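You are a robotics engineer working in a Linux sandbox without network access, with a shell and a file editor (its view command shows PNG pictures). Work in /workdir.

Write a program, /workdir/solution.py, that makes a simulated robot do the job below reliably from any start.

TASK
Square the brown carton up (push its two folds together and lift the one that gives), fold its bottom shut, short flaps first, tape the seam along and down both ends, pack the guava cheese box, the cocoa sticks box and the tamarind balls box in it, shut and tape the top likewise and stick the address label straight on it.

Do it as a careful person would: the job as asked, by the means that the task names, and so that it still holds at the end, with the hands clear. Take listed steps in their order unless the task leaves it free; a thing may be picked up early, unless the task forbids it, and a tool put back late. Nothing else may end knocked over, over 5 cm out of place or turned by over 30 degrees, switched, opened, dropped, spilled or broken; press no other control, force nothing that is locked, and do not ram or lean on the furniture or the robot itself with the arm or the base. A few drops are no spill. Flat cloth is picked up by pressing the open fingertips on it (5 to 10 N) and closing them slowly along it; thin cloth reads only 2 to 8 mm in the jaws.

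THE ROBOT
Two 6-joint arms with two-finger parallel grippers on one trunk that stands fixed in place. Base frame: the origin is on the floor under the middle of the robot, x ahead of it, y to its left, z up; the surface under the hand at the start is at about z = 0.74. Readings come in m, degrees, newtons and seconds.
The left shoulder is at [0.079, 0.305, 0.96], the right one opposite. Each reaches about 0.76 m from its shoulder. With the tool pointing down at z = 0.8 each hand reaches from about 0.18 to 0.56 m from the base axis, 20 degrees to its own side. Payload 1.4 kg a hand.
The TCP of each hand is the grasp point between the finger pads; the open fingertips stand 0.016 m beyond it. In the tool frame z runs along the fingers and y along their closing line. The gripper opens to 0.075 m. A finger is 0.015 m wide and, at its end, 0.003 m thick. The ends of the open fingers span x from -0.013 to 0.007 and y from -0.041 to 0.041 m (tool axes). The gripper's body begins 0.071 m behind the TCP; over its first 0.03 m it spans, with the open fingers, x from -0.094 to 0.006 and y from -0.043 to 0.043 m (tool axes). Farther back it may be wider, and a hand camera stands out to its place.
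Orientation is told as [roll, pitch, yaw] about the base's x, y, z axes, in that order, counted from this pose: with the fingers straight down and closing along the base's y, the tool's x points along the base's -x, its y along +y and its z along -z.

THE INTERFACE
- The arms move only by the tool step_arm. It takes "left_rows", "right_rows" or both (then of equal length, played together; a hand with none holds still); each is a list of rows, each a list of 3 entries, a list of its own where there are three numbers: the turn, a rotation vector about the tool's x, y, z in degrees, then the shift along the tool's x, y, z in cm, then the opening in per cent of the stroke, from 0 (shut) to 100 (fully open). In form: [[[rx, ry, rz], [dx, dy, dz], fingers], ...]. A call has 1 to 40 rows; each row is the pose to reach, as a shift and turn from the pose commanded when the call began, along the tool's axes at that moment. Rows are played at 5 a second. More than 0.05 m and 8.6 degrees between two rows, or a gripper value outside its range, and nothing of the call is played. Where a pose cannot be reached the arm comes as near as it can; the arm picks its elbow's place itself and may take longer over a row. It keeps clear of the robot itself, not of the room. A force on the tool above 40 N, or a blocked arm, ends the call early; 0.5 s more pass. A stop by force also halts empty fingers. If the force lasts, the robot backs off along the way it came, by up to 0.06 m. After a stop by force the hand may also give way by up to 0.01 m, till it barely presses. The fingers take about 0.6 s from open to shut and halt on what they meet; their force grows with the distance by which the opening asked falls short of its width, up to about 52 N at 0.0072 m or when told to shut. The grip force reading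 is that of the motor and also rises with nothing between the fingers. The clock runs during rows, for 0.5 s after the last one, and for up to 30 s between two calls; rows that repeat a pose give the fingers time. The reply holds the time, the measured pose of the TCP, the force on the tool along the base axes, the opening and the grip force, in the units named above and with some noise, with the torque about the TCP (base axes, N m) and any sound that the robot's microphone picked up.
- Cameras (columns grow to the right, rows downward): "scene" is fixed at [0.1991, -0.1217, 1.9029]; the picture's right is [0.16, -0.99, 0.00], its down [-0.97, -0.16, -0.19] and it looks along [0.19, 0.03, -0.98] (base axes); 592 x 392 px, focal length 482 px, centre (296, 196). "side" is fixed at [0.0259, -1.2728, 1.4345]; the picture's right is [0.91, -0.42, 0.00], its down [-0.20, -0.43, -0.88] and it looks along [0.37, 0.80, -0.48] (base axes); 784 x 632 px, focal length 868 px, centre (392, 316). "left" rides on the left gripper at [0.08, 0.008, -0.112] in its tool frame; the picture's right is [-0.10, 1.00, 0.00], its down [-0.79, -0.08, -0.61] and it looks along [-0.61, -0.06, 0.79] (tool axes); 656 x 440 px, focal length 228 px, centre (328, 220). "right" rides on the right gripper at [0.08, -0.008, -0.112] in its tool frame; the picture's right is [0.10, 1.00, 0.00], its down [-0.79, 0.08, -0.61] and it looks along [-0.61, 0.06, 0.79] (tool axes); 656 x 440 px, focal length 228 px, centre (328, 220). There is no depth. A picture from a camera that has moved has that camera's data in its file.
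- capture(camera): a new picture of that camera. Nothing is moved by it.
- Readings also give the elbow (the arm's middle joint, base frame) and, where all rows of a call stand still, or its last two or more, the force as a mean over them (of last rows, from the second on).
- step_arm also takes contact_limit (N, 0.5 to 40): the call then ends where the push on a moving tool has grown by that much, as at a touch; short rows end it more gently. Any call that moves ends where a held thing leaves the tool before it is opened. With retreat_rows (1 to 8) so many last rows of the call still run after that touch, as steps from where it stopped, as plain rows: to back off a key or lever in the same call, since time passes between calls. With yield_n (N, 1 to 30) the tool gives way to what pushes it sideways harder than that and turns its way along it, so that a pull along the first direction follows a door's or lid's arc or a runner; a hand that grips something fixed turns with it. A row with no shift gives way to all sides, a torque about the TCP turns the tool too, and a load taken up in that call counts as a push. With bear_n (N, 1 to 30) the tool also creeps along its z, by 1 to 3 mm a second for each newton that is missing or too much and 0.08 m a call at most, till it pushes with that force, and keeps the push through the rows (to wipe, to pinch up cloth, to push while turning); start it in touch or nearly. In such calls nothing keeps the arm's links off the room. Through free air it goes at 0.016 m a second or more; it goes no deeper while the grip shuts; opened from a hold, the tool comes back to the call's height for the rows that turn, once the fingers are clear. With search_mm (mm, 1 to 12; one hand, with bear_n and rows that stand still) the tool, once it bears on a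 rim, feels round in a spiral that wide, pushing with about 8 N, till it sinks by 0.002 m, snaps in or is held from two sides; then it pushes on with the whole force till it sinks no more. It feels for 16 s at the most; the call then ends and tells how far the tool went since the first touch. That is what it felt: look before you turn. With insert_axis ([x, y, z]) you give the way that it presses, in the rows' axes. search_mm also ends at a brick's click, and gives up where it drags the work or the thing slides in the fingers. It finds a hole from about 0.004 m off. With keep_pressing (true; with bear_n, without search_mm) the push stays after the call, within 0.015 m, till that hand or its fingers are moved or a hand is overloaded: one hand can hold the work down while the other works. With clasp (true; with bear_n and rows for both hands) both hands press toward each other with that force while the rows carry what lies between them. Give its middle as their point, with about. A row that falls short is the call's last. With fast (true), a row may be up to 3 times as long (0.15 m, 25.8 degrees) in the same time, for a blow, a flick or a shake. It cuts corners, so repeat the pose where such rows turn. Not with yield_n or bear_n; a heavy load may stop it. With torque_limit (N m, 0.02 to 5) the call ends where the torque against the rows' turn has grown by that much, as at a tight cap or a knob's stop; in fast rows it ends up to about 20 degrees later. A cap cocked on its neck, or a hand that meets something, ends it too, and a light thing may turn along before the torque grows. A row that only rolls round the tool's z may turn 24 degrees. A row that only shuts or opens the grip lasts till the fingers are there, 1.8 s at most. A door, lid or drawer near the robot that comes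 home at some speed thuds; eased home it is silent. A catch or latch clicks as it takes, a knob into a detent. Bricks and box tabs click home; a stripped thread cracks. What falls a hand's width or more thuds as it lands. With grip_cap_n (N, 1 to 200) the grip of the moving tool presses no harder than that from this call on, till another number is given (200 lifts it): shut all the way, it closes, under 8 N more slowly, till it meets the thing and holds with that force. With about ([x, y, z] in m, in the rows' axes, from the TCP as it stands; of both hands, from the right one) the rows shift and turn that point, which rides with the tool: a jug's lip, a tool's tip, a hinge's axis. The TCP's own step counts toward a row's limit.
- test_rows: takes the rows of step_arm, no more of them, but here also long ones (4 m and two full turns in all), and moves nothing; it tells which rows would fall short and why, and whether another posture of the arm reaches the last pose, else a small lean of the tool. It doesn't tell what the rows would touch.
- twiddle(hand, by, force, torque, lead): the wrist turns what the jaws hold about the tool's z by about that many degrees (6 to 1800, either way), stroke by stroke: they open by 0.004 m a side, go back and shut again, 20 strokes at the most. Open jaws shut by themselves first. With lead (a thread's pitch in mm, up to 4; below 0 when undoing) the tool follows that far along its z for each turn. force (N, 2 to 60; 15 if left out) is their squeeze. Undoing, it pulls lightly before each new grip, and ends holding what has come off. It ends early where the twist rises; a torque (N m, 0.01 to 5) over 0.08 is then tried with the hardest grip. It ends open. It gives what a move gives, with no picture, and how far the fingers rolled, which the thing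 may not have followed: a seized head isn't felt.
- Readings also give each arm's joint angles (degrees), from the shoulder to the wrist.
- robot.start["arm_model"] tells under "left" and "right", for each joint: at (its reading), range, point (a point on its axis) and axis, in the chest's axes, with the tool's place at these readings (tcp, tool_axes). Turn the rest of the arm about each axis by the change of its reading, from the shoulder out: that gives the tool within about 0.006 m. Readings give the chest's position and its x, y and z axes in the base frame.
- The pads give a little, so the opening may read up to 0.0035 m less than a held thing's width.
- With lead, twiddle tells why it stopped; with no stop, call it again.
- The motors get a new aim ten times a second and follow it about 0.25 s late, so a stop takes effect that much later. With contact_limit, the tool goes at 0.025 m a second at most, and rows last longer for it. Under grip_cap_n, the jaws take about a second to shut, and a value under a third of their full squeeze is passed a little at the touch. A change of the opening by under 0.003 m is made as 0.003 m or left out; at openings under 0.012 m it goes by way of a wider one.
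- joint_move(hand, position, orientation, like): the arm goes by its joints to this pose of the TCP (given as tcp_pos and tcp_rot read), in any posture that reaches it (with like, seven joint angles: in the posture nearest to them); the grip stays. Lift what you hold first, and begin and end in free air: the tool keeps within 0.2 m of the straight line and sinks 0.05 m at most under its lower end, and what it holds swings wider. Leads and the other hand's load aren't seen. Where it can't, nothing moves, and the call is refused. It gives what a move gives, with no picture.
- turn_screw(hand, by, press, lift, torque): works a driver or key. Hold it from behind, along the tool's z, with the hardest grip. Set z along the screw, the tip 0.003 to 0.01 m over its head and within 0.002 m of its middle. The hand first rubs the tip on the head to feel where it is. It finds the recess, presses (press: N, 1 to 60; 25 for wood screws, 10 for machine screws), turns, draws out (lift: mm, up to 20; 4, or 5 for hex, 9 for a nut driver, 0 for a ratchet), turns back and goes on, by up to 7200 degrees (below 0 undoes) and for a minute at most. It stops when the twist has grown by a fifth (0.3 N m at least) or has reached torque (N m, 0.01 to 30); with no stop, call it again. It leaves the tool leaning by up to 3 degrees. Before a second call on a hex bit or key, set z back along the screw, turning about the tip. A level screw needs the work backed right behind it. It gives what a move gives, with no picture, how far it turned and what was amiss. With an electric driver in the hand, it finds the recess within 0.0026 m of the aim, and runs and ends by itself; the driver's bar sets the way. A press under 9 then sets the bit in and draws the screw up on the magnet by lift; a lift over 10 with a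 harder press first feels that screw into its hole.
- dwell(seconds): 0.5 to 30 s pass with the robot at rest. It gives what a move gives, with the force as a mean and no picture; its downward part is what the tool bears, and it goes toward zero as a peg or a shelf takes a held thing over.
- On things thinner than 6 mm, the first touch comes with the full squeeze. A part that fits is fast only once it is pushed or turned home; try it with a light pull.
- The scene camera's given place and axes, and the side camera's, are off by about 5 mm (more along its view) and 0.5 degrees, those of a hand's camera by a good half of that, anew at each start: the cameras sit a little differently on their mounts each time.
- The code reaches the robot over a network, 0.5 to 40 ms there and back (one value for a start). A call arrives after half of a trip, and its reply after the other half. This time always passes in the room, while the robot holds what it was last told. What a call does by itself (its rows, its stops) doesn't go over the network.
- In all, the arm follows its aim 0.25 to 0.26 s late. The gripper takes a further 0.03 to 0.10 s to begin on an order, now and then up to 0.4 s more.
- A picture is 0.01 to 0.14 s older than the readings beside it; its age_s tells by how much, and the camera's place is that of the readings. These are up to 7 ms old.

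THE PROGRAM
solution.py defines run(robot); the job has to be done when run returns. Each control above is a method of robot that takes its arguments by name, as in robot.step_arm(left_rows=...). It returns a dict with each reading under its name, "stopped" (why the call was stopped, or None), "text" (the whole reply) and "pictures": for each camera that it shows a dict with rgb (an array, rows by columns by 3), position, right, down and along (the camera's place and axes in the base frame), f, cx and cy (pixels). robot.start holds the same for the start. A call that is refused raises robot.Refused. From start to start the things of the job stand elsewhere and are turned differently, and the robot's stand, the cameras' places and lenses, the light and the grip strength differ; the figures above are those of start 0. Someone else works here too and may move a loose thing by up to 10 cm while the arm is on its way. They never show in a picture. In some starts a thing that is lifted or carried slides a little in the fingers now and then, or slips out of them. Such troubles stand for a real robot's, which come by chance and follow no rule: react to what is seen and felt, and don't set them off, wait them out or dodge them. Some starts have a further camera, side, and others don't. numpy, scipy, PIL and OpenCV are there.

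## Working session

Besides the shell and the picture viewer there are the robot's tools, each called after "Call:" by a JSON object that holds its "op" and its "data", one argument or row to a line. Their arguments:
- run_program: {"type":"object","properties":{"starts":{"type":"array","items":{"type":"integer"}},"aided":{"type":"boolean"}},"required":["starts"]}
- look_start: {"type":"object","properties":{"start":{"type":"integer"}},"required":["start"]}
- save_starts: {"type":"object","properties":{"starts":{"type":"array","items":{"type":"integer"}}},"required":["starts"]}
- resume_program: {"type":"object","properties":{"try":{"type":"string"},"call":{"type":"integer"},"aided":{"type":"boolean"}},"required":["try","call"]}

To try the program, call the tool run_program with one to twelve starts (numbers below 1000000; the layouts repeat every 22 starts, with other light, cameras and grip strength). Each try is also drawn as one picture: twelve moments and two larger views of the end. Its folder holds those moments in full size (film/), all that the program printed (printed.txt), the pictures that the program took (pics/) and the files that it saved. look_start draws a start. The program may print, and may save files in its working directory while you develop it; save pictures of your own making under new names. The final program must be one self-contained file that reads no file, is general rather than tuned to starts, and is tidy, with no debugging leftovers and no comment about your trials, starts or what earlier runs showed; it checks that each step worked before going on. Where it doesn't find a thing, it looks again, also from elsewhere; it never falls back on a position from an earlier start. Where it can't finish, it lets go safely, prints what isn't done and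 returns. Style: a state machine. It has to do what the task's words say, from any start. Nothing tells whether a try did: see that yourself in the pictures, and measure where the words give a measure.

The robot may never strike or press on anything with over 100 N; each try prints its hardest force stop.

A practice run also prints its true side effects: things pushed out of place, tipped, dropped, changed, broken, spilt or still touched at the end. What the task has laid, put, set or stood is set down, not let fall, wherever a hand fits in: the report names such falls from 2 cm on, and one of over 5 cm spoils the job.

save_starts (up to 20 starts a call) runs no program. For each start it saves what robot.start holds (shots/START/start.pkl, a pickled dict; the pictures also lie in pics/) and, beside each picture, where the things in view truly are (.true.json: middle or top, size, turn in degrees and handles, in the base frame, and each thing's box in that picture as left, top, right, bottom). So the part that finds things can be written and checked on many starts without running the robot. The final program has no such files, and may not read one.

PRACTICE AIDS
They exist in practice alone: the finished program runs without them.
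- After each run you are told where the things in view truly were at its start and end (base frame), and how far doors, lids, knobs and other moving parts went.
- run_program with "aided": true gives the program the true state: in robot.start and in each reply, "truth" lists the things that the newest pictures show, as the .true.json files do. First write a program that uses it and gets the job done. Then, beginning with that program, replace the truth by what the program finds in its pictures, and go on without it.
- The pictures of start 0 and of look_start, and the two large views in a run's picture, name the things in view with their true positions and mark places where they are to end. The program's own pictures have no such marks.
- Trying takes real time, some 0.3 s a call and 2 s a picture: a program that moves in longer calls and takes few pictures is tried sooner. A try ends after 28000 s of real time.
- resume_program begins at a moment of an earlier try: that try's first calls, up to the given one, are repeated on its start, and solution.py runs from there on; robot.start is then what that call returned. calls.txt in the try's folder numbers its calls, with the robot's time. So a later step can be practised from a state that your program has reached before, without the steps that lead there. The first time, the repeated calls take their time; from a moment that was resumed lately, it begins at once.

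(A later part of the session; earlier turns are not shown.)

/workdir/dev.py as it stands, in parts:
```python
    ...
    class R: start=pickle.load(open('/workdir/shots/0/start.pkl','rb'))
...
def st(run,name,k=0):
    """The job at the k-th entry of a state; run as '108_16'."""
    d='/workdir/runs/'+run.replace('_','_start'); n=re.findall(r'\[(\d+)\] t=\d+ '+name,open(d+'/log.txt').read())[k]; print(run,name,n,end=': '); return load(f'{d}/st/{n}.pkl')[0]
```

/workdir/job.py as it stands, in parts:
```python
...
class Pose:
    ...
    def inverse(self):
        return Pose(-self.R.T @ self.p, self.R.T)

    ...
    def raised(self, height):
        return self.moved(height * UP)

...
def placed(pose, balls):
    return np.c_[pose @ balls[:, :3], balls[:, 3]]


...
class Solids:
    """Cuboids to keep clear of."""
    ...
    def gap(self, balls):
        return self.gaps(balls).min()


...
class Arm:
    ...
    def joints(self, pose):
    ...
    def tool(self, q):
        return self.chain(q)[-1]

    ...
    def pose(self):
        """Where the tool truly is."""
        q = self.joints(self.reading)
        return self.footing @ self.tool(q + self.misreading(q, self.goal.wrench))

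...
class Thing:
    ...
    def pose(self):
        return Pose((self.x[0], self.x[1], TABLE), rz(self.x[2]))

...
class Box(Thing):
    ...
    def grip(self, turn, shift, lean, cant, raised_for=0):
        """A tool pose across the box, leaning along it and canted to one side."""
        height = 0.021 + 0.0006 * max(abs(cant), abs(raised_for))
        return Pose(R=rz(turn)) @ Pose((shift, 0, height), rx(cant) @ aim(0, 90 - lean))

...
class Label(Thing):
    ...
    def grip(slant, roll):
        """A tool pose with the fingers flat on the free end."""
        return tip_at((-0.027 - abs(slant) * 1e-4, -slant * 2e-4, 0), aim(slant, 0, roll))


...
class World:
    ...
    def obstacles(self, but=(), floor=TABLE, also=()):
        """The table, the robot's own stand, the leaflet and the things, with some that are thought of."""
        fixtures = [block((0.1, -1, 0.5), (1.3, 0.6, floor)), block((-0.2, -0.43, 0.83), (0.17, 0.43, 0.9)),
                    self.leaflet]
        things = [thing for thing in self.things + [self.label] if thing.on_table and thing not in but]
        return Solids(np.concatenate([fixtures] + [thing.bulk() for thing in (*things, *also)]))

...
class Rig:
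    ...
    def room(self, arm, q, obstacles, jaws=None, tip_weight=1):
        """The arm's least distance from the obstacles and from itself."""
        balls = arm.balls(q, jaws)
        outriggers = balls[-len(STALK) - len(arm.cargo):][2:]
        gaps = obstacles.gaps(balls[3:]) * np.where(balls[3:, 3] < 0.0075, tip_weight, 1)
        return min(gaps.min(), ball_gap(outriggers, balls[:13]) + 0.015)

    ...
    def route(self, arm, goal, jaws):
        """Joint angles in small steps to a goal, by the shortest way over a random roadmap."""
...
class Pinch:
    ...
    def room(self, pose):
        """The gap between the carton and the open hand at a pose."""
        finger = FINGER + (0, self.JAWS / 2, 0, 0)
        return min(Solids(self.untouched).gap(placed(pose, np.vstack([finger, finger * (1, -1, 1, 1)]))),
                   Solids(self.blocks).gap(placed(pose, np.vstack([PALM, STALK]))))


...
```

Call:
{"op": "run_program", "data": {
  "starts": [212,213,214,215,216,217,218,219,220,221,222,223],
  "aided": true
}}

```text
start 212: the program ran to its end; ended at 262 s after 73 calls; force stops 0; side effects: none; picture: runs/156_start212/film.png
truly, at the start (base frame, m): brown carton middle [0.297, -0.304, 0.742], turned 4.0 degrees; guava cheese box middle [0.352, 0.073, 0.756], turned 157.0 degrees; brown carton inside top [0.3, -0.349, 0.813], turned 4.0 degrees; cocoa sticks box middle [0.397, -0.093, 0.758], turned 106.0 degrees; tamarind balls box middle [0.266, -0.063, 0.759], turned -131.0 degrees; address label middle [0.539, -0.002, 0.815], turned -53.0 degrees; brown carton left bottom flap middle [0.267, -0.389, 0.748], turned to 0.0 degrees (shut 90.0, open 0.0); brown carton left wall middle [0.262, -0.307, 0.748], turned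 to 2.0 degrees (shut 90.0, open 0.0); brown carton front bottom flap middle [0.303, -0.39, 0.742], turned to 0.0 degrees (shut 90.0, open 0.0); brown carton left top flap middle [0.256, -0.224, 0.748], turned to 0.0 degrees (shut 90.0, open 0.0); brown carton front top flap middle [0.291, -0.218, 0.742], turned to 0.0 degrees (shut 90.0, open 0.0); brown carton back bottom flap middle [0.442, -0.381, 0.751], turned to 0.0 degrees (shut 90.0, open 0.0); brown carton back wall middle [0.436, -0.295, 0.751], turned to 178.0 degrees (shut 90.0, open 0.0); brown carton right bottom flap middle [0.477, -0.375, 0.744], turned to -0.0 degrees (shut 90.0, open 0.0); brown carton back top flap middle [0.43, -0.209, 0.751], turned to 0.0 degrees (shut 90.0, open 0.0); brown carton right top flap middle [0.466, -0.21, 0.744], turned to -0.0 degrees (shut 90.0, open 0.0)
truly, at the end (base frame, m): guava cheese box middle [0.352, 0.073, 0.756], turned 157.0 degrees; brown carton inside top [0.3, -0.349, 0.813], turned 4.0 degrees; cocoa sticks box middle [0.397, -0.093, 0.758], turned 106.0 degrees; tamarind balls box middle [0.266, -0.063, 0.759], turned -131.0 degrees; address label middle [0.539, -0.002, 0.815], turned -53.0 degrees; red tape gun middle [0.425, -0.589, 0.769], turned 24.0 degrees
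truly, parts that move: brown carton left bottom flap turns from 90 (shut) to 0 (open) degrees: 0 at the start, 0 to 0 on the way, 0 at the end; brown carton left wall turns from 90 (shut) to 0 (open) degrees: 2 at the start, 2 to 2 on the way, 2 at the end; brown carton front bottom flap turns from 90 (shut) to 0 (open) degrees: 0 at the start, 0 to 0 on the way, 0 at the end; brown carton left top flap turns from 90 (shut) to 0 (open) degrees: 0 at the start, 0 to 0 on the way, 0 at the end; brown carton front top flap turns from 90 (shut) to 0 (open) degrees: 0 at the start, 0 to 0 on the way, 0 at the end; brown carton back bottom flap turns from 90 (shut) to 0 (open) degrees: 0 at the start, 0 to 0 on the way, 0 at the end; brown carton back wall turns from 90 (shut) to 0 (open) degrees: 178 at the start, 178 to 178 on the way, 178 at the end; brown carton right bottom flap turns from 90 (shut) to 0 (open) degrees: -0 at the start, -0 to -0 on the way, -0 at the end

start 213: the program ran to its end; ended at 1249 s after 822 calls; force stops 0; side effects: none; picture: runs/156_start213/film.png
truly, at the start (base frame, m): brown carton middle [0.535, -0.21, 0.742], turned -90.0 degrees; guava cheese box middle [0.435, 0.009, 0.756], turned -19.0 degrees; brown carton inside top [0.49, -0.21, 0.813], turned -90.0 degrees; cocoa sticks box middle [0.593, -0.045, 0.758], turned 45.0 degrees; tamarind balls box middle [0.376, 0.107, 0.759], turned -47.0 degrees; address label middle [0.593, 0.09, 0.815], turned -90.0 degrees; brown carton left bottom flap middle [0.452, -0.175, 0.748], turned to 0.0 degrees (shut 90.0, open 0.0); brown carton front bottom flap middle [0.449, -0.21, 0.742], turned to 0.0 degrees (shut 90.0, open 0.0); brown carton back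 bottom flap middle [0.449, -0.35, 0.751], turned to 0.0 degrees (shut 90.0, open 0.0); brown carton left wall middle [0.535, -0.175, 0.748], turned to 2.0 degrees (shut 90.0, open 0.0); brown carton right bottom flap middle [0.452, -0.385, 0.744], turned to -0.0 degrees (shut 90.0, open 0.0); brown carton back wall middle [0.535, -0.35, 0.751], turned to 178.0 degrees (shut 90.0, open 0.0); brown carton right wall middle [0.535, -0.385, 0.744], turned to 2.0 degrees (shut 90.0, open 0.0); brown carton left top flap middle [0.617, -0.175, 0.748], turned to 0.0 degrees (shut 90.0, open 0.0); brown carton front top flap middle [0.621, -0.21, 0.742], turned to 0.0 degrees (shut 90.0, open 0.0)
truly, at the end (base frame, m): brown carton middle [0.362, -0.112, 0.792], turned 91.0 degrees; guava cheese box middle [0.42, -0.057, 0.763], turned 5.0 degrees; brown carton inside top [0.434, -0.11, 0.748], turned 91.0 degrees; cocoa sticks box middle [0.429, -0.111, 0.761], turned 2.0 degrees; tamarind balls box middle [0.412, -0.17, 0.766], turned -1.0 degrees; address label middle [0.4, -0.112, 0.845], turned -178.0 degrees; red tape gun middle [0.553, -0.592, 0.769], turned 8.0 degrees
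truly, parts that move: brown carton left bottom flap turns from 90 (shut) to 0 (open) degrees: 0 at the start, 0 to 95.4 on the way, 89.7 at the end; brown carton front bottom flap turns from 90 (shut) to 0 (open) degrees: 0 at the start, 0 to 90.4 on the way, 90 at the end; brown carton back bottom flap turns from 90 (shut) to 0 (open) degrees: 0 at the start, -1.9 to 90.3 on the way, 90 at the end; brown carton left wall turns from 90 (shut) to 0 (open) degrees: 2 at the start, 2 to 135 on the way, 89.7 at the end; brown carton right bottom flap turns from 90 (shut) to 0 (open) degrees: -0 at the start, -0 to 98.2 on the way, 89.7 at the end; brown carton back wall turns from 90 (shut) to 0 (open) degrees: 178 at the start, 45 to 178 on the way, 90.3 at the end; brown carton right wall turns from 90 (shut) to 0 (open) degrees: 2 at the start, 2 to 135 on the way, 89.7 at the end; brown carton left top flap turns from 90 (shut) to 0 (open) degrees: 0 at the start, 0 to 97.2 on the way, 90 at the end

start 214: the program ran to its end; ended at 1276 s after 830 calls; force stops 0; side effects: none; picture: runs/156_start214/film.png
truly, at the start (base frame, m): guava cheese box middle [0.27, 0.143, 0.756], turned 119.0 degrees; brown carton inside top [0.491, -0.139, 0.813], turned -172.0 degrees; cocoa sticks box middle [0.549, 0.016, 0.758], turned 34.0 degrees; tamarind balls box middle [0.315, -0.01, 0.759], turned -165.0 degrees; address label middle [0.493, 0.14, 0.815], turned -90.0 degrees; brown carton back wall middle [0.359, -0.203, 0.751], turned to 178.0 degrees (shut 90.0, open 0.0); brown carton right wall middle [0.324, -0.208, 0.744], turned to 2.0 degrees (shut 90.0, open 0.0); brown carton back bottom flap middle [0.347, -0.118, 0.751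], turned to 0.0 degrees (shut 90.0, open 0.0); brown carton back top flap middle [0.371, -0.289, 0.751], turned to 0.0 degrees (shut 90.0, open 0.0); brown carton right top flap middle [0.336, -0.29, 0.744], turned to -0.0 degrees (shut 90.0, open 0.0); brown carton front bottom flap middle [0.485, -0.098, 0.742], turned to 0.0 degrees (shut 90.0, open 0.0); brown carton left wall middle [0.532, -0.179, 0.748], turned to 2.0 degrees (shut 90.0, open 0.0); brown carton front top flap middle [0.509, -0.269, 0.742], turned to 0.0 degrees (shut 90.0, open 0.0); brown carton left bottom flap middle [0.52, -0.097, 0.748], turned to 0.0 degrees (shut 90.0, open 0.0); brown carton left top flap middle [0.544, -0.26, 0.748], turned to 0.0 degrees (shut 90.0, open 0.0); red tape gun middle [0.454, -0.546, 0.769], turned 10.0 degrees
truly, at the end (base frame, m): brown carton middle [0.351, -0.108, 0.792], turned 91.0 degrees; guava cheese box middle [0.411, -0.166, 0.763], turned -2.0 degrees; brown carton inside top [0.423, -0.107, 0.748], turned 91.0 degrees; cocoa sticks box middle [0.418, -0.105, 0.761], turned 2.0 degrees; tamarind balls box middle [0.399, -0.05, 0.766], turned -179.0 degrees; address label middle [0.389, -0.104, 0.845], turned -178.0 degrees; red tape gun middle [0.454, -0.546, 0.769], turned 9.0 degrees
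truly, parts that move: brown carton back wall turns from 90 (shut) to 0 (open) degrees: 178 at the start, 45 to 178 on the way, 89.8 at the end; brown carton right wall turns from 90 (shut) to 0 (open) degrees: 2 at the start, 2 to 135 on the way, 90.2 at the end; brown carton back bottom flap turns from 90 (shut) to 0 (open) degrees: 0 at the start, -1.3 to 90.3 on the way, 90 at the end; brown carton back top flap turns from 90 (shut) to 0 (open) degrees: 0 at the start, -1.9 to 90.3 on the way, 90.2 at the end; brown carton right top flap turns from 90 (shut) to 0 (open) degrees: -0 at the start, -0 to 93.7 on the way, 90 at the end; brown carton front bottom flap turns from 90 (shut) to 0 (open) degrees: 0 at the start, 0 to 90.4 on the way, 90 at the end; brown carton left wall turns from 90 (shut) to 0 (open) degrees: 2 at the start, 2 to 135 on the way, 90.2 at the end; brown carton front top flap turns from 90 (shut) to 0 (open) degrees: 0 at the start, -4.1 to 90.4 on the way, 90.3 at the end

start 215: the program ran to its end; ended at 1288 s after 837 calls; force stops 0; side effects: none; picture: runs/156_start215/film.png
truly, at the start (base frame, m): brown carton middle [0.389, -0.111, 0.742], turned -64.0 degrees; guava cheese box middle [0.254, 0.234, 0.756], turned -88.0 degrees; brown carton inside top [0.349, -0.131, 0.813], turned -64.0 degrees; cocoa sticks box middle [0.453, 0.109, 0.758], turned -4.0 degrees; tamarind balls box middle [0.217, 0.085, 0.759], turned 129.0 degrees; address label middle [0.396, 0.215, 0.815], turned -75.0 degrees; brown carton left bottom flap middle [0.3, -0.116, 0.748], turned to 0.0 degrees (shut 90.0, open 0.0); brown carton front bottom flap middle [0.311, -0.149, 0.742], turned to 0.0 degrees (shut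 90.0, open 0.0); brown carton left wall middle [0.374, -0.08, 0.748], turned to 2.0 degrees (shut 90.0, open 0.0); brown carton left top flap middle [0.448, -0.044, 0.748], turned to 0.0 degrees (shut 90.0, open 0.0); brown carton front top flap middle [0.467, -0.074, 0.742], turned to 0.0 degrees (shut 90.0, open 0.0); brown carton back bottom flap middle [0.372, -0.275, 0.751], turned to 0.0 degrees (shut 90.0, open 0.0); brown carton back wall middle [0.45, -0.237, 0.751], turned to 178.0 degrees (shut 90.0, open 0.0); label feeder middle [0.432, 0.225, 0.777], turned -75.0 degrees; brown carton back top flap middle [0.528, -0.2, 0.751], turned to 0.0 degrees (shut 90.0, open 0.0); leaflet middle [0.713, -0.099, 0.873], turned -90.0 degrees
truly, at the end (base frame, m): brown carton middle [0.349, -0.159, 0.792], turned 92.0 degrees; guava cheese box middle [0.408, -0.103, 0.763], turned 4.0 degrees; brown carton inside top [0.42, -0.157, 0.748], turned 92.0 degrees; cocoa sticks box middle [0.415, -0.158, 0.761], turned 2.0 degrees; tamarind balls box middle [0.403, -0.216, 0.766], turned 0.0 degrees; address label middle [0.384, -0.148, 0.845], turned -177.0 degrees; red tape gun middle [0.317, -0.509, 0.769], turned 17.0 degrees
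truly, parts that move: brown carton left bottom flap turns from 90 (shut) to 0 (open) degrees: 0 at the start, 0 to 94.7 on the way, 89.7 at the end; brown carton front bottom flap turns from 90 (shut) to 0 (open) degrees: 0 at the start, 0 to 90.4 on the way, 90 at the end; brown carton left wall turns from 90 (shut) to 0 (open) degrees: 2 at the start, 2 to 135 on the way, 89.8 at the end; brown carton left top flap turns from 90 (shut) to 0 (open) degrees: 0 at the start, 0 to 95.1 on the way, 89.9 at the end; brown carton front top flap turns from 90 (shut) to 0 (open) degrees: 0 at the start, -9.5 to 90.4 on the way, 90.3 at the end; brown carton back bottom flap turns from 90 (shut) to 0 (open) degrees: 0 at the start, -3.4 to 90.3 on the way, 90 at the end; brown carton back wall turns from 90 (shut) to 0 (open) degrees: 178 at the start, 45 to 178 on the way, 90.2 at the end; brown carton back top flap turns from 90 (shut) to 0 (open) degrees: 0 at the start, -3 to 90.3 on the way, 90.2 at the end

start 216: the program ran to its end; ended at 1262 s after 851 calls; force stops 0; side effects: none; picture: runs/156_start216/film.png
truly, at the start (base frame, m): guava cheese box middle [0.383, 0.095, 0.756], turned -31.0 degrees; brown carton inside top [0.336, -0.277, 0.813], turned -47.0 degrees; cocoa sticks box middle [0.463, -0.086, 0.758], turned 2.0 degrees; tamarind balls box middle [0.324, -0.023, 0.759], turned 56.0 degrees; address label middle [0.601, -0.003, 0.815], turned -91.0 degrees; brown carton front bottom flap middle [0.305, -0.306, 0.742], turned to 0.0 degrees (shut 90.0, open 0.0); brown carton left bottom flap middle [0.284, -0.278, 0.748], turned to 0.0 degrees (shut 90.0, open 0.0); brown carton left wall middle [0.344, -0.221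, 0.748], turned to 2.0 degrees (shut 90.0, open 0.0); brown carton back bottom flap middle [0.401, -0.408, 0.751], turned to 0.0 degrees (shut 90.0, open 0.0); brown carton back wall middle [0.464, -0.349, 0.751], turned to 178.0 degrees (shut 90.0, open 0.0); brown carton right bottom flap middle [0.428, -0.431, 0.744], turned to -0.0 degrees (shut 90.0, open 0.0); brown carton right wall middle [0.488, -0.375, 0.744], turned to 2.0 degrees (shut 90.0, open 0.0); brown carton left top flap middle [0.404, -0.165, 0.748], turned to 0.0 degrees (shut 90.0, open 0.0); brown carton front top flap middle [0.431, -0.188, 0.742], turned to 0.0 degrees (shut 90.0, open 0.0); brown carton back top flap middle [0.527, -0.29, 0.751], turned to 0.0 degrees (shut 90.0, open 0.0); brown carton right top flap middle [0.548, -0.318, 0.744], turned to -0.0 degrees (shut 90.0, open 0.0)
truly, at the end (base frame, m): brown carton middle [0.36, -0.118, 0.792], turned 92.0 degrees; guava cheese box middle [0.418, -0.173, 0.763], turned 0.0 degrees; brown carton inside top [0.432, -0.116, 0.748], turned 92.0 degrees; cocoa sticks box middle [0.425, -0.116, 0.761], turned 0.0 degrees; tamarind balls box middle [0.409, -0.059, 0.766], turned -174.0 degrees; address label middle [0.394, -0.114, 0.845], turned -178.0 degrees; red tape gun middle [0.506, -0.599, 0.769], turned 7.0 degrees
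truly, parts that move: brown carton front bottom flap turns from 90 (shut) to 0 (open) degrees: 0 at the start, 0 to 90.4 on the way, 90 at the end; brown carton left bottom flap turns from 90 (shut) to 0 (open) degrees: 0 at the start, 0 to 94.1 on the way, 89.7 at the end; brown carton left wall turns from 90 (shut) to 0 (open) degrees: 2 at the start, 2 to 135 on the way, 89.9 at the end; brown carton back bottom flap turns from 90 (shut) to 0 (open) degrees: 0 at the start, -4.4 to 90.3 on the way, 90 at the end; brown carton back wall turns from 90 (shut) to 0 (open) degrees: 178 at the start, 45 to 178 on the way, 90.1 at the end; brown carton right bottom flap turns from 90 (shut) to 0 (open) degrees: -0 at the start, -0 to 99.7 on the way, 89.7 at the end; brown carton right wall turns from 90 (shut) to 0 (open) degrees: 2 at the start, 2 to 135 on the way, 89.9 at the end; brown carton left top flap turns from 90 (shut) to 0 (open) degrees: 0 at the start, 0 to 100.5 on the way, 90 at the end

start 217: the program ran to its end; ended at 1295 s after 825 calls; force stops 0; side effects: none; picture: runs/156_start217/film.png
truly, at the start (base frame, m): guava cheese box middle [0.369, 0.125, 0.756], turned -62.0 degrees; brown carton inside top [0.31, -0.274, 0.813], turned -59.0 degrees; cocoa sticks box middle [0.477, -0.009, 0.758], turned -13.0 degrees; tamarind balls box middle [0.278, -0.027, 0.759], turned -30.0 degrees; address label middle [0.468, 0.127, 0.815], turned -89.0 degrees; brown carton left wall middle [0.33, -0.221, 0.748], turned to 2.0 degrees (shut 90.0, open 0.0); brown carton left bottom flap middle [0.259, -0.263, 0.748], turned to 0.0 degrees (shut 90.0, open 0.0); brown carton front bottom flap middle [0.274, -0.296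, 0.742], turned to 0.0 degrees (shut 90.0, open 0.0); brown carton left top flap middle [0.401, -0.179, 0.748], turned to 0.0 degrees (shut 90.0, open 0.0); brown carton front top flap middle [0.422, -0.207, 0.742], turned to 0.0 degrees (shut 90.0, open 0.0); brown carton back wall middle [0.42, -0.372, 0.751], turned to 178.0 degrees (shut 90.0, open 0.0); brown carton back bottom flap middle [0.345, -0.416, 0.751], turned to 0.0 degrees (shut 90.0, open 0.0); brown carton back top flap middle [0.494, -0.327, 0.751], turned to 0.0 degrees (shut 90.0, open 0.0); brown carton right wall middle [0.438, -0.402, 0.744], turned to 2.0 degrees (shut 90.0, open 0.0); brown carton right bottom flap middle [0.367, -0.444, 0.744], turned to -0.0 degrees (shut 90.0, open 0.0); brown carton right top flap middle [0.508, -0.36, 0.744], turned to -0.0 degrees (shut 90.0, open 0.0)
truly, at the end (base frame, m): brown carton middle [0.353, -0.118, 0.792], turned 91.0 degrees; guava cheese box middle [0.415, -0.171, 0.763], turned -1.0 degrees; brown carton inside top [0.424, -0.116, 0.748], turned 91.0 degrees; cocoa sticks box middle [0.422, -0.113, 0.761], turned 1.0 degrees; tamarind balls box middle [0.406, -0.059, 0.766], turned -177.0 degrees; address label middle [0.388, -0.11, 0.845], turned -177.0 degrees; red tape gun middle [0.472, -0.608, 0.769], turned -10.0 degrees
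truly, parts that move: brown carton left wall turns from 90 (shut) to 0 (open) degrees: 2 at the start, 2 to 135 on the way, 89.5 at the end; brown carton left bottom flap turns from 90 (shut) to 0 (open) degrees: 0 at the start, 0 to 95.3 on the way, 89.7 at the end; brown carton front bottom flap turns from 90 (shut) to 0 (open) degrees: 0 at the start, 0 to 90.4 on the way, 90 at the end; brown carton left top flap turns from 90 (shut) to 0 (open) degrees: 0 at the start, 0 to 96.2 on the way, 90 at the end; brown carton front top flap turns from 90 (shut) to 0 (open) degrees: 0 at the start, -3.4 to 90.4 on the way, 90.3 at the end; brown carton back wall turns from 90 (shut) to 0 (open) degrees: 178 at the start, 45 to 178 on the way, 90.5 at the end; brown carton back bottom flap turns from 90 (shut) to 0 (open) degrees: 0 at the start, -2.2 to 90.3 on the way, 90 at the end; brown carton back top flap turns from 90 (shut) to 0 (open) degrees: 0 at the start, -2.6 to 90.3 on the way, 90.2 at the end

start 218: the program ran to its end; ended at 1252 s after 824 calls; force stops 0; side effects: none; picture: runs/156_start218/film.png
truly, at the start (base frame, m): guava cheese box middle [0.452, 0.111, 0.756], turned 10.0 degrees; brown carton inside top [0.548, -0.129, 0.813], turned -173.0 degrees; cocoa sticks box middle [0.361, 0.034, 0.758], turned -91.0 degrees; tamarind balls box middle [0.449, 0.194, 0.759], turned 166.0 degrees; address label middle [0.543, 0.14, 0.815], turned -90.0 degrees; brown carton right wall middle [0.379, -0.194, 0.744], turned to 2.0 degrees (shut 90.0, open 0.0); brown carton right bottom flap middle [0.369, -0.113, 0.744], turned to -0.0 degrees (shut 90.0, open 0.0); brown carton back wall middle [0.414, -0.19, 0.751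], turned to 178.0 degrees (shut 90.0, open 0.0); brown carton back bottom flap middle [0.404, -0.104, 0.751], turned to 0.0 degrees (shut 90.0, open 0.0); brown carton right top flap middle [0.39, -0.276, 0.744], turned to -0.0 degrees (shut 90.0, open 0.0); brown carton back top flap middle [0.425, -0.276, 0.751], turned to 0.0 degrees (shut 90.0, open 0.0); brown carton front bottom flap middle [0.543, -0.087, 0.742], turned to 0.0 degrees (shut 90.0, open 0.0); brown carton front top flap middle [0.564, -0.259, 0.742], turned to 0.0 degrees (shut 90.0, open 0.0); brown carton left wall middle [0.588, -0.169, 0.748], turned to 2.0 degrees (shut 90.0, open 0.0); brown carton left bottom flap middle [0.578, -0.087, 0.748], turned to 0.0 degrees (shut 90.0, open 0.0); brown carton left top flap middle [0.598, -0.25, 0.748], turned to 0.0 degrees (shut 90.0, open 0.0)
truly, at the end (base frame, m): brown carton middle [0.351, -0.111, 0.792], turned 91.0 degrees; guava cheese box middle [0.411, -0.054, 0.763], turned 4.0 degrees; brown carton inside top [0.422, -0.11, 0.748], turned 91.0 degrees; cocoa sticks box middle [0.422, -0.169, 0.765], turned -2.0 degrees; tamarind balls box middle [0.402, -0.108, 0.762], turned -179.0 degrees; address label middle [0.387, -0.106, 0.845], turned -178.0 degrees; red tape gun middle [0.502, -0.546, 0.769], turned 9.0 degrees
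truly, parts that move: brown carton right wall turns from 90 (shut) to 0 (open) degrees: 2 at the start, 2 to 135 on the way, 89.8 at the end; brown carton right bottom flap turns from 90 (shut) to 0 (open) degrees: -0 at the start, -0 to 100.8 on the way, 89.7 at the end; brown carton back wall turns from 90 (shut) to 0 (open) degrees: 178 at the start, 45 to 178 on the way, 90.2 at the end; brown carton back bottom flap turns from 90 (shut) to 0 (open) degrees: 0 at the start, -2.3 to 90.3 on the way, 90 at the end; brown carton right top flap turns from 90 (shut) to 0 (open) degrees: -0 at the start, -0 to 92 on the way, 90 at the end; brown carton back top flap turns from 90 (shut) to 0 (open) degrees: 0 at the start, -3 to 90.3 on the way, 90.3 at the end; brown carton front bottom flap turns from 90 (shut) to 0 (open) degrees: 0 at the start, 0 to 90.4 on the way, 90 at the end; brown carton front top flap turns from 90 (shut) to 0 (open) degrees: 0 at the start, -3.9 to 90.3 on the way, 90.3 at the end

start 219: the program ran to its end; ended at 1256 s after 810 calls; force stops 0; side effects: none; picture: runs/156_start219/film.png
truly, at the start (base frame, m): brown carton middle [0.459, -0.255, 0.742], turned -124.0 degrees; guava cheese box middle [0.38, 0.028, 0.756], turned 83.0 degrees; brown carton inside top [0.423, -0.23, 0.813], turned -124.0 degrees; cocoa sticks box middle [0.522, -0.036, 0.758], turned 163.0 degrees; tamarind balls box middle [0.335, 0.164, 0.759], turned -99.0 degrees; address label middle [0.487, 0.126, 0.815], turned -76.0 degrees; brown carton back bottom flap middle [0.309, -0.322, 0.751], turned to 0.0 degrees (shut 90.0, open 0.0); brown carton right bottom flap middle [0.292, -0.353, 0.744], turned to -0.0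 degrees (shut 90.0, open 0.0); brown carton front bottom flap middle [0.388, -0.207, 0.742], turned to 0.0 degrees (shut 90.0, open 0.0); brown carton back wall middle [0.38, -0.371, 0.751], turned to 178.0 degrees (shut 90.0, open 0.0); brown carton left bottom flap middle [0.411, -0.18, 0.748], turned to 0.0 degrees (shut 90.0, open 0.0); brown carton right wall middle [0.36, -0.4, 0.744], turned to 2.0 degrees (shut 90.0, open 0.0); brown carton left wall middle [0.479, -0.226, 0.748], turned to 2.0 degrees (shut 90.0, open 0.0); brown carton back top flap middle [0.451, -0.42, 0.751], turned to 0.0 degrees (shut 90.0, open 0.0); brown carton right top flap middle [0.428, -0.446, 0.744], turned to -0.0 degrees (shut 90.0, open 0.0); brown carton front top flap middle [0.531, -0.304, 0.742], turned to 0.0 degrees (shut 90.0, open 0.0)
truly, at the end (base frame, m): brown carton middle [0.363, -0.159, 0.792], turned 90.0 degrees; brown carton inside top [0.435, -0.159, 0.748], turned 90.0 degrees; cocoa sticks box middle [0.431, -0.157, 0.761], turned 180.0 degrees; tamarind balls box middle [0.416, -0.215, 0.766], turned 179.0 degrees; address label middle [0.4, -0.156, 0.845], turned -179.0 degrees; red tape gun middle [0.445, -0.585, 0.769], turned 24.0 degrees
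truly, parts that move: brown carton back bottom flap turns from 90 (shut) to 0 (open) degrees: 0 at the start, -1.4 to 90.3 on the way, 90 at the end; brown carton right bottom flap turns from 90 (shut) to 0 (open) degrees: -0 at the start, -0 to 101.5 on the way, 89.7 at the end; brown carton front bottom flap turns from 90 (shut) to 0 (open) degrees: 0 at the start, 0 to 90.4 on the way, 90 at the end; brown carton back wall turns from 90 (shut) to 0 (open) degrees: 178 at the start, 45 to 178 on the way, 90.2 at the end; brown carton left bottom flap turns from 90 (shut) to 0 (open) degrees: 0 at the start, 0 to 94.8 on the way, 89.7 at the end; brown carton right wall turns from 90 (shut) to 0 (open) degrees: 2 at the start, 2 to 135 on the way, 89.8 at the end; brown carton left wall turns from 90 (shut) to 0 (open) degrees: 2 at the start, 2 to 135 on the way, 89.8 at the end; brown carton back top flap turns from 90 (shut) to 0 (open) degrees: 0 at the start, -1.8 to 90.3 on the way, 90.2 at the end

start 220: the program ran to its end; ended at 1246 s after 845 calls; force stops 0; side effects: none; picture: runs/156_start220/film.png
truly, at the start (base frame, m): brown carton middle [0.417, -0.239, 0.742], turned -63.0 degrees; guava cheese box middle [0.467, -0.026, 0.756], turned -93.0 degrees; brown carton inside top [0.377, -0.259, 0.813], turned -63.0 degrees; cocoa sticks box middle [0.634, -0.163, 0.758], turned -8.0 degrees; tamarind balls box middle [0.324, -0.055, 0.759], turned 12.0 degrees; address label middle [0.603, 0.012, 0.815], turned -104.0 degrees; brown carton left bottom flap middle [0.327, -0.246, 0.748], turned to 0.0 degrees (shut 90.0, open 0.0); brown carton front bottom flap middle [0.34, -0.279, 0.742], turned to 0.0 degrees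 (shut 90.0, open 0.0); brown carton back bottom flap middle [0.404, -0.403, 0.751], turned to 0.0 degrees (shut 90.0, open 0.0); brown carton left wall middle [0.401, -0.208, 0.748], turned to 2.0 degrees (shut 90.0, open 0.0); brown carton right bottom flap middle [0.424, -0.432, 0.744], turned to -0.0 degrees (shut 90.0, open 0.0); brown carton back wall middle [0.481, -0.363, 0.751], turned to 178.0 degrees (shut 90.0, open 0.0); brown carton left top flap middle [0.474, -0.17, 0.748], turned to 0.0 degrees (shut 90.0, open 0.0); brown carton front top flap middle [0.493, -0.199, 0.742], turned to 0.0 degrees (shut 90.0, open 0.0); brown carton back top flap middle [0.558, -0.323, 0.751], turned to 0.0 degrees (shut 90.0, open 0.0); brown carton right top flap middle [0.57, -0.356, 0.744], turned to -0.0 degrees (shut 90.0, open 0.0)
truly, at the end (base frame, m): brown carton middle [0.356, -0.109, 0.792], turned 90.0 degrees; guava cheese box middle [0.415, -0.056, 0.763], turned -177.0 degrees; brown carton inside top [0.428, -0.109, 0.748], turned 90.0 degrees; cocoa sticks box middle [0.423, -0.11, 0.761], turned 0.0 degrees; tamarind balls box middle [0.407, -0.167, 0.766], turned -2.0 degrees; address label middle [0.393, -0.107, 0.845], turned -179.0 degrees; red tape gun middle [0.487, -0.576, 0.769], turned 32.0 degrees
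truly, parts that move: brown carton left bottom flap turns from 90 (shut) to 0 (open) degrees: 0 at the start, 0 to 95.8 on the way, 89.7 at the end; brown carton front bottom flap turns from 90 (shut) to 0 (open) degrees: 0 at the start, 0 to 90.4 on the way, 90 at the end; brown carton back bottom flap turns from 90 (shut) to 0 (open) degrees: 0 at the start, -1.9 to 90.3 on the way, 90 at the end; brown carton left wall turns from 90 (shut) to 0 (open) degrees: 2 at the start, 2 to 135 on the way, 89.7 at the end; brown carton right bottom flap turns from 90 (shut) to 0 (open) degrees: -0 at the start, -0 to 101.8 on the way, 89.7 at the end; brown carton back wall turns from 90 (shut) to 0 (open) degrees: 178 at the start, 45 to 178 on the way, 90.3 at the end; brown carton left top flap turns from 90 (shut) to 0 (open) degrees: 0 at the start, 0 to 97.5 on the way, 90 at the end; brown carton front top flap turns from 90 (shut) to 0 (open) degrees: 0 at the start, -3.5 to 90.4 on the way, 90.3 at the end

start 221: the program ran to its end; ended at 1216 s after 767 calls; force stops 0; side effects: none; picture: runs/156_start221/film.png
truly, at the start (base frame, m): brown carton middle [0.296, -0.156, 0.742], turned -109.0 degrees; guava cheese box middle [0.278, 0.185, 0.756], turned 98.0 degrees; brown carton inside top [0.254, -0.142, 0.813], turned -109.0 degrees; cocoa sticks box middle [0.362, 0.065, 0.758], turned 5.0 degrees; tamarind balls box middle [0.2, 0.041, 0.759], turned -131.0 degrees; address label middle [0.421, 0.176, 0.815], turned -94.0 degrees; label feeder middle [0.459, 0.174, 0.777], turned -94.0 degrees; brown carton left wall middle [0.307, -0.123, 0.748], turned to 2.0 degrees (shut 90.0, open 0.0); brown carton left top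 flap middle [0.386, -0.149, 0.748], turned to 0.0 degrees (shut 90.0, open 0.0); brown carton left bottom flap middle [0.229, -0.096, 0.748], turned to 0.0 degrees (shut 90.0, open 0.0); brown carton front top flap middle [0.378, -0.183, 0.742], turned to 0.0 degrees (shut 90.0, open 0.0); brown carton front bottom flap middle [0.214, -0.128, 0.742], turned to 0.0 degrees (shut 90.0, open 0.0); brown carton back wall middle [0.252, -0.289, 0.751], turned to 178.0 degrees (shut 90.0, open 0.0); brown carton back top flap middle [0.334, -0.316, 0.751], turned to 0.0 degrees (shut 90.0, open 0.0); brown carton back bottom flap middle [0.17, -0.261, 0.751], turned to 0.0 degrees (shut 90.0, open 0.0); brown carton right wall middle [0.241, -0.322, 0.744], turned to 2.0 degrees (shut 90.0, open 0.0)
truly, at the end (base frame, m): brown carton middle [0.363, -0.112, 0.792], turned 93.0 degrees; guava cheese box middle [0.428, -0.165, 0.763], turned 1.0 degrees; brown carton inside top [0.435, -0.108, 0.748], turned 93.0 degrees; cocoa sticks box middle [0.429, -0.107, 0.761], turned 3.0 degrees; tamarind balls box middle [0.412, -0.052, 0.766], turned 6.0 degrees; address label middle [0.4, -0.103, 0.845], turned -177.0 degrees; red tape gun middle [0.375, -0.516, 0.769], turned 26.0 degrees
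truly, parts that move: brown carton left wall turns from 90 (shut) to 0 (open) degrees: 2 at the start, 2 to 135 on the way, 89.2 at the end; brown carton left top flap turns from 90 (shut) to 0 (open) degrees: 0 at the start, 0 to 92.1 on the way, 90 at the end; brown carton left bottom flap turns from 90 (shut) to 0 (open) degrees: 0 at the start, 0 to 94 on the way, 89.7 at the end; brown carton front top flap turns from 90 (shut) to 0 (open) degrees: 0 at the start, -3 to 90.4 on the way, 90.3 at the end; brown carton front bottom flap turns from 90 (shut) to 0 (open) degrees: 0 at the start, 0 to 90.4 on the way, 90 at the end; brown carton back wall turns from 90 (shut) to 0 (open) degrees: 178 at the start, 45 to 178 on the way, 90.8 at the end; brown carton back top flap turns from 90 (shut) to 0 (open) degrees: 0 at the start, -2.3 to 90.3 on the way, 90.2 at the end; brown carton back bottom flap turns from 90 (shut) to 0 (open) degrees: 0 at the start, -1.3 to 90.3 on the way, 90 at the end

start 222: the program ran to its end; ended at 1334 s after 877 calls; force stops 0; side effects: none; picture: runs/156_start222/film.png
truly, at the start (base frame, m): brown carton middle [0.399, -0.11, 0.742], turned -3.0 degrees; guava cheese box middle [0.344, 0.06, 0.756], turned 5.0 degrees; brown carton inside top [0.397, -0.154, 0.813], turned -3.0 degrees; cocoa sticks box middle [0.426, 0.144, 0.758], turned -18.0 degrees; tamarind balls box middle [0.479, 0.315, 0.759], turned 31.0 degrees; address label middle [0.589, 0.226, 0.815], turned -120.0 degrees; brown carton left top flap middle [0.369, -0.025, 0.748], turned to 0.0 degrees (shut 90.0, open 0.0); brown carton front top flap middle [0.405, -0.023, 0.742], turned to 0.0 degrees (shut 90.0, open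 0.0); brown carton left wall middle [0.364, -0.107, 0.748], turned to 2.0 degrees (shut 90.0, open 0.0); brown carton left bottom flap middle [0.359, -0.19, 0.748], turned to 0.0 degrees (shut 90.0, open 0.0); brown carton front bottom flap middle [0.394, -0.196, 0.742], turned to 0.0 degrees (shut 90.0, open 0.0); brown carton back top flap middle [0.544, -0.032, 0.751], turned to 0.0 degrees (shut 90.0, open 0.0); label feeder middle [0.622, 0.207, 0.777], turned -120.0 degrees; brown carton back wall middle [0.539, -0.118, 0.751], turned to 178.0 degrees (shut 90.0, open 0.0); brown carton back bottom flap middle [0.534, -0.204, 0.751], turned to 0.0 degrees (shut 90.0, open 0.0); brown carton right bottom flap middle [0.569, -0.202, 0.744], turned to -0.0 degrees (shut 90.0, open 0.0)
truly, at the end (base frame, m): brown carton middle [0.348, -0.103, 0.792], turned 91.0 degrees; guava cheese box middle [0.411, -0.158, 0.763], turned 179.0 degrees; brown carton inside top [0.42, -0.101, 0.748], turned 91.0 degrees; cocoa sticks box middle [0.42, -0.043, 0.765], turned 2.0 degrees; tamarind balls box middle [0.396, -0.101, 0.762], turned 1.0 degrees; address label middle [0.386, -0.098, 0.845], turned -178.0 degrees; red tape gun middle [0.551, -0.472, 0.769], turned 8.0 degrees
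truly, parts that move: brown carton left top flap turns from 90 (shut) to 0 (open) degrees: 0 at the start, 0 to 99.1 on the way, 90 at the end; brown carton front top flap turns from 90 (shut) to 0 (open) degrees: 0 at the start, -3.6 to 90.4 on the way, 90.3 at the end; brown carton left wall turns from 90 (shut) to 0 (open) degrees: 2 at the start, 2 to 135 on the way, 89.9 at the end; brown carton left bottom flap turns from 90 (shut) to 0 (open) degrees: 0 at the start, 0 to 94.6 on the way, 89.7 at the end; brown carton front bottom flap turns from 90 (shut) to 0 (open) degrees: 0 at the start, -2 to 90.4 on the way, 90 at the end; brown carton back top flap turns from 90 (shut) to 0 (open) degrees: 0 at the start, -1.9 to 90.3 on the way, 90.2 at the end; brown carton back wall turns from 90 (shut) to 0 (open) degrees: 178 at the start, 45 to 178 on the way, 90.1 at the end; brown carton back bottom flap turns from 90 (shut) to 0 (open) degrees: 0 at the start, -4.6 to 90.3 on the way, 90 at the end

start 223: the program ran to its end; ended at 616 s after 411 calls; force stops 0; side effects: none; picture: runs/156_start223/film.png
truly, at the start (base frame, m): brown carton middle [0.505, -0.149, 0.742], turned -78.0 degrees; guava cheese box middle [0.475, 0.258, 0.756], turned -82.0 degrees; brown carton inside top [0.461, -0.158, 0.813], turned -78.0 degrees; cocoa sticks box middle [0.666, 0.059, 0.758], turned -1.0 degrees; tamarind balls box middle [0.498, 0.073, 0.759], turned -19.0 degrees; address label middle [0.684, 0.173, 0.815], turned -79.0 degrees; brown carton left bottom flap middle [0.417, -0.132, 0.748], turned to 0.0 degrees (shut 90.0, open 0.0); brown carton front bottom flap middle [0.421, -0.167, 0.742], turned to 0.0 degrees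 (shut 90.0, open 0.0); brown carton left wall middle [0.498, -0.114, 0.748], turned to 2.0 degrees (shut 90.0, open 0.0); brown carton back bottom flap middle [0.451, -0.304, 0.751], turned to 0.0 degrees (shut 90.0, open 0.0); brown carton right bottom flap middle [0.462, -0.337, 0.744], turned to -0.0 degrees (shut 90.0, open 0.0); brown carton left top flap middle [0.578, -0.097, 0.748], turned to 0.0 degrees (shut 90.0, open 0.0); brown carton back wall middle [0.535, -0.285, 0.751], turned to 178.0 degrees (shut 90.0, open 0.0); brown carton front top flap middle [0.589, -0.13, 0.742], turned to 0.0 degrees (shut 90.0, open 0.0); brown carton right wall middle [0.543, -0.32, 0.744], turned to 2.0 degrees (shut 90.0, open 0.0); brown carton back top flap middle [0.619, -0.267, 0.751], turned to 0.0 degrees (shut 90.0, open 0.0)
truly, at the end (base frame, m): brown carton middle [0.36, -0.121, 0.861], turned -87.0 degrees; guava cheese box middle [0.475, 0.258, 0.756], turned -82.0 degrees; brown carton inside top [0.432, -0.118, 0.906], turned -87.0 degrees; cocoa sticks box middle [0.513, 0.139, 0.758], turned 30.0 degrees; tamarind balls box middle [0.39, 0.136, 0.759], turned -91.0 degrees; address label middle [0.684, 0.173, 0.815], turned -79.0 degrees; brown carton right bottom flap middle [0.435, -0.189, 0.908], turned to 90.0 degrees (shut 90.0, open 0.0); brown carton right wall middle [0.437, -0.225, 0.861], turned to 89.9 degrees (shut 90.0, open 0.0)
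truly, parts that move: brown carton left bottom flap turns from 90 (shut) to 0 (open) degrees: 0 at the start, 0 to 94.1 on the way, 90 at the end; brown carton front bottom flap turns from 90 (shut) to 0 (open) degrees: 0 at the start, 0 to 90.4 on the way, 90.3 at the end; brown carton left wall turns from 90 (shut) to 0 (open) degrees: 2 at the start, 2 to 135 on the way, 89.9 at the end; brown carton back bottom flap turns from 90 (shut) to 0 (open) degrees: 0 at the start, -2.9 to 90.3 on the way, 90.3 at the end; brown carton right bottom flap turns from 90 (shut) to 0 (open) degrees: -0 at the start, -0 to 95 on the way, 90 at the end; brown carton left top flap turns from 90 (shut) to 0 (open) degrees: 0 at the start, 0 to 0 on the way, 0 at the end; brown carton back wall turns from 90 (shut) to 0 (open) degrees: 178 at the start, 45 to 178 on the way, 90.1 at the end; brown carton front top flap turns from 90 (shut) to 0 (open) degrees: 0 at the start, -0.9 to 6.2 on the way, -0.9 at the end
```

```bash
cd /workdir; B=3 ./T
```

```text
== 212:  [73] peek trouble None None w_ b _ _ _  [73] t=112 end, real 878 cpu 259 
[0] t=0 survey the table
 tape(4,0,1.4) addr(5,-1,-.8) brow(4,0,-.0) guav(4,1,-.6) coco(5,0,.4) tama(4,1,.5)
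[47] t=80 lay out the work
 TROUBLE: there is no way to find room to square the carton [lay_out:1863, choose:1265]
 TROUBLE: there is no way to find room to square the carton [lay_out:1863, choose:1265]
 TROUBLE: there is no way to find room to square the carton [lay_out:1863, choose:1265]
 TROUBLE: there is no way to find room to square the carton [lay_out:1863, choose:1265]
 TROUBLE: there is no way to find room to square the carton [lay_out:1863, choose:1265]
 TROUBLE: there is no way to find room to square the carton [lay_out:1863, choose:1265]
== 213: Done. [822] t=1249 end, real 2106 cpu 183 
 again: the guava cheese box has moved
== 214: Done. [830] t=1276 end, real 2234 cpu 216 
== 215: Done. [837] t=1288 end, real 2207 cpu 179 
== 216: Done. [851] t=1262 end, real 2493 cpu 307 
== 217: Done. [825] t=1295 end, real 2216 cpu 176 
== 218: Done. [824] t=1252 end, real 2210 cpu 184 
 again: the cocoa sticks box has moved
 again: the cocoa sticks box has moved
== 219: Done. [810] t=1256 end, real 2196 cpu 183 
 [146] brown .95 [.407 -.244] -93.6 | [.411 -.244 .746] -93.0 w2.0 b 0 0 -0 0 top 0 0 _ 0
 [152] brown .96 [.418 -.246] -102.8 | [.423 -.245 .746] -102.0 w2.0 b 0 -0 -0 0 top 0 0 _ _
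[152] t=242 square the carton up
 TROUBLE: something is in the left arms way [square:1989, push_folds:2057, stop_fold:2010, approach:1356, travel:1143, route:1194]
== 220: Done. [845] t=1246 end, real 2414 cpu 267 
== 221: Done. [767] t=1216 end, real 2416 cpu 327 
 again: the cocoa sticks box has moved
== 222: Done. [877] t=1334 end, real 2192 cpu 185 
 again: the guava cheese box has moved
== 223:  [411] peek trouble None -87.0 w_ b _ _  [411] t=611 end, real 1072 cpu 93 
 [354] stopped in row 13 (right hand): the held thing left the tool heard: thud
 [363] tape LOST .16 [.662 -.194] 135.0 | [.713 -.2 123]
 [370] tape LOST .10 [.662 -.194] 135.0 | [.713 -.2 123]
 [376] tape LOST .16 [.662 -.194] 135.0 | [.713 -.2 123]
 [353] heard: snap
[353] t=544 put the tape gun down
 TROUBLE: the right hand has lost what it held [put_gun_down:2369, put_down:1461, travel:1149, ]
 TROUBLE: the tape gun is not to be seen [put_gun_down:2371, find:1341]
 TROUBLE: the tape gun is not to be seen [put_gun_down:2371, find:1341]
 TROUBLE: there is no way to move the tape gun [lay_on_end:2210, keep_clear:1898, move_gun:1910, drag_out:1519, choose:1265]
 TROUBLE: there is no way to move the tape gun [lay_on_end:2210, keep_clear:1898, move_gun:1910, drag_out:1519, choose:1265]
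 TROUBLE: there is no way to move the tape gun [lay_on_end:2210, keep_clear:1898, move_gun:1910, drag_out:1519, choose:1265]
```

```bash
cd /workdir; ./M 156_223:358,363,370; ls runs/156_start223/im | tail -14 | tr '\n' ' '; cat > _t.py <<'E'
from dev import *
for run in ('155_201','156_223'):
    j=st(run,'put the tape gun down',0); R=j.right; g=j.gun
    print('gun',g.x,'leaflet',j.world.leaflet[[0,2]].round(3).tolist(), 'top',j.world.top.origin,j.world.top.half)
    goal=(g.pose@R.grip).raised(0.03)
    qs=j.rig.route(R,R.joints(goal),R.jaws); O=j.world.obstacles(); LF=Solids([j.world.leaflet])
    for q in qs[::max(1,len(qs)//12)]:
        P=R.tool(q)@R.grip.inverse(); b=placed(P,g.balls)
        print('  ',P.p,'up',P.R[2].round(2),'leaf %.0f all %.0f'%(1e3*LF.gap(b),1e3*j.rig.room(R,q,O)))
E
python3 _t.py
```

```text
0370.png 0374p.png 0376.pkl 0376.png 0383.pkl 0383.png 0387p.png 0389.pkl 0389.png 0396.pkl 0396.png 0401p.png 0406p.png 0411p.png 155_201 put the tape gun down 374: gun [ 0.466 -0.567 34.856] leaflet [[0.803, -0.39, 0.74], [0.81, 0.046, 0.74]] top [[-0.173 -0.673  0.74 ]] [[0.597 0.362 0.005]]
   [0.442 0.108 1.116] up [-0.94  0.33  0.01] leaf 427 all 77
   [0.505 0.068 1.084] up [-0.96  0.27  0.07] leaf 365 all 62
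   [0.558 0.017 1.049] up [-0.97  0.19  0.14] leaf 311 all 27
   [ 0.601 -0.043  1.014] up [-0.97  0.1   0.23] leaf 268 all 41
   [ 0.631 -0.109  0.978] up [-0.94 -0.    0.33] leaf 229 all 44
   [ 0.647 -0.179  0.943] up [-0.9  -0.1   0.43] leaf 192 all 35
   [ 0.65  -0.248  0.909] up [-0.82 -0.19  0.54] leaf 173 all 34
   [ 0.639 -0.311  0.873] up [-0.71 -0.26  0.65] leaf 172 all 34
   [ 0.618 -0.369  0.843] up [-0.58 -0.3   0.76] leaf 172 all 39
   [ 0.59  -0.422  0.818] up [-0.43 -0.31  0.85] leaf 166 all 37
   [ 0.557 -0.469  0.798] up [-0.28 -0.27  0.92] leaf 163 all 37
   [ 0.521 -0.512  0.784] up [-0.14 -0.18  0.97] leaf 166 all 34
   [ 0.483 -0.551  0.773] up [-0.03 -0.06  1.  ] leaf 202 all 34
156_223 put the tape gun down 353: gun [ 0.471 -0.562 34.33 ] leaflet [[0.815, -0.396, 0.74], [0.808, 0.05, 0.74]] top [[ 0.675 -0.178  0.74 ]] [[0.361 0.599 0.005]]
   [0.455 0.104 1.118] up [-0.94  0.33  0.01] leaf 411 all 79
   [0.518 0.07  1.087] up [-0.97  0.23  0.06] leaf 349 all 76
   [0.572 0.027 1.055] up [-0.99  0.11  0.13] leaf 295 all 53
   [ 0.616 -0.024  1.022] up [-0.98 -0.02  0.21] leaf 252 all 57
   [ 0.65  -0.082  0.99 ] up [-0.94 -0.16  0.3 ] leaf 217 all 60
   [ 0.672 -0.144  0.959] up [-0.87 -0.29  0.39] leaf 190 all 57
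   [ 0.683 -0.208  0.933] up [-0.77 -0.42  0.49] leaf 168 all 64
   [ 0.675 -0.278  0.897] up [-0.64 -0.47  0.61] leaf 157 all 63
   [ 0.65  -0.347  0.861] up [-0.49 -0.47  0.73] leaf 153 all 65
   [ 0.617 -0.409  0.831] up [-0.34 -0.43  0.84] leaf 152 all 58
   [ 0.577 -0.463  0.807] up [-0.2  -0.34  0.92] leaf 155 all 47
   [ 0.533 -0.511  0.788] up [-0.08 -0.21  0.97] leaf 167 all 40
   [ 0.485 -0.552  0.774] up [-0.01 -0.05  1.  ] leaf 210 all 35
```

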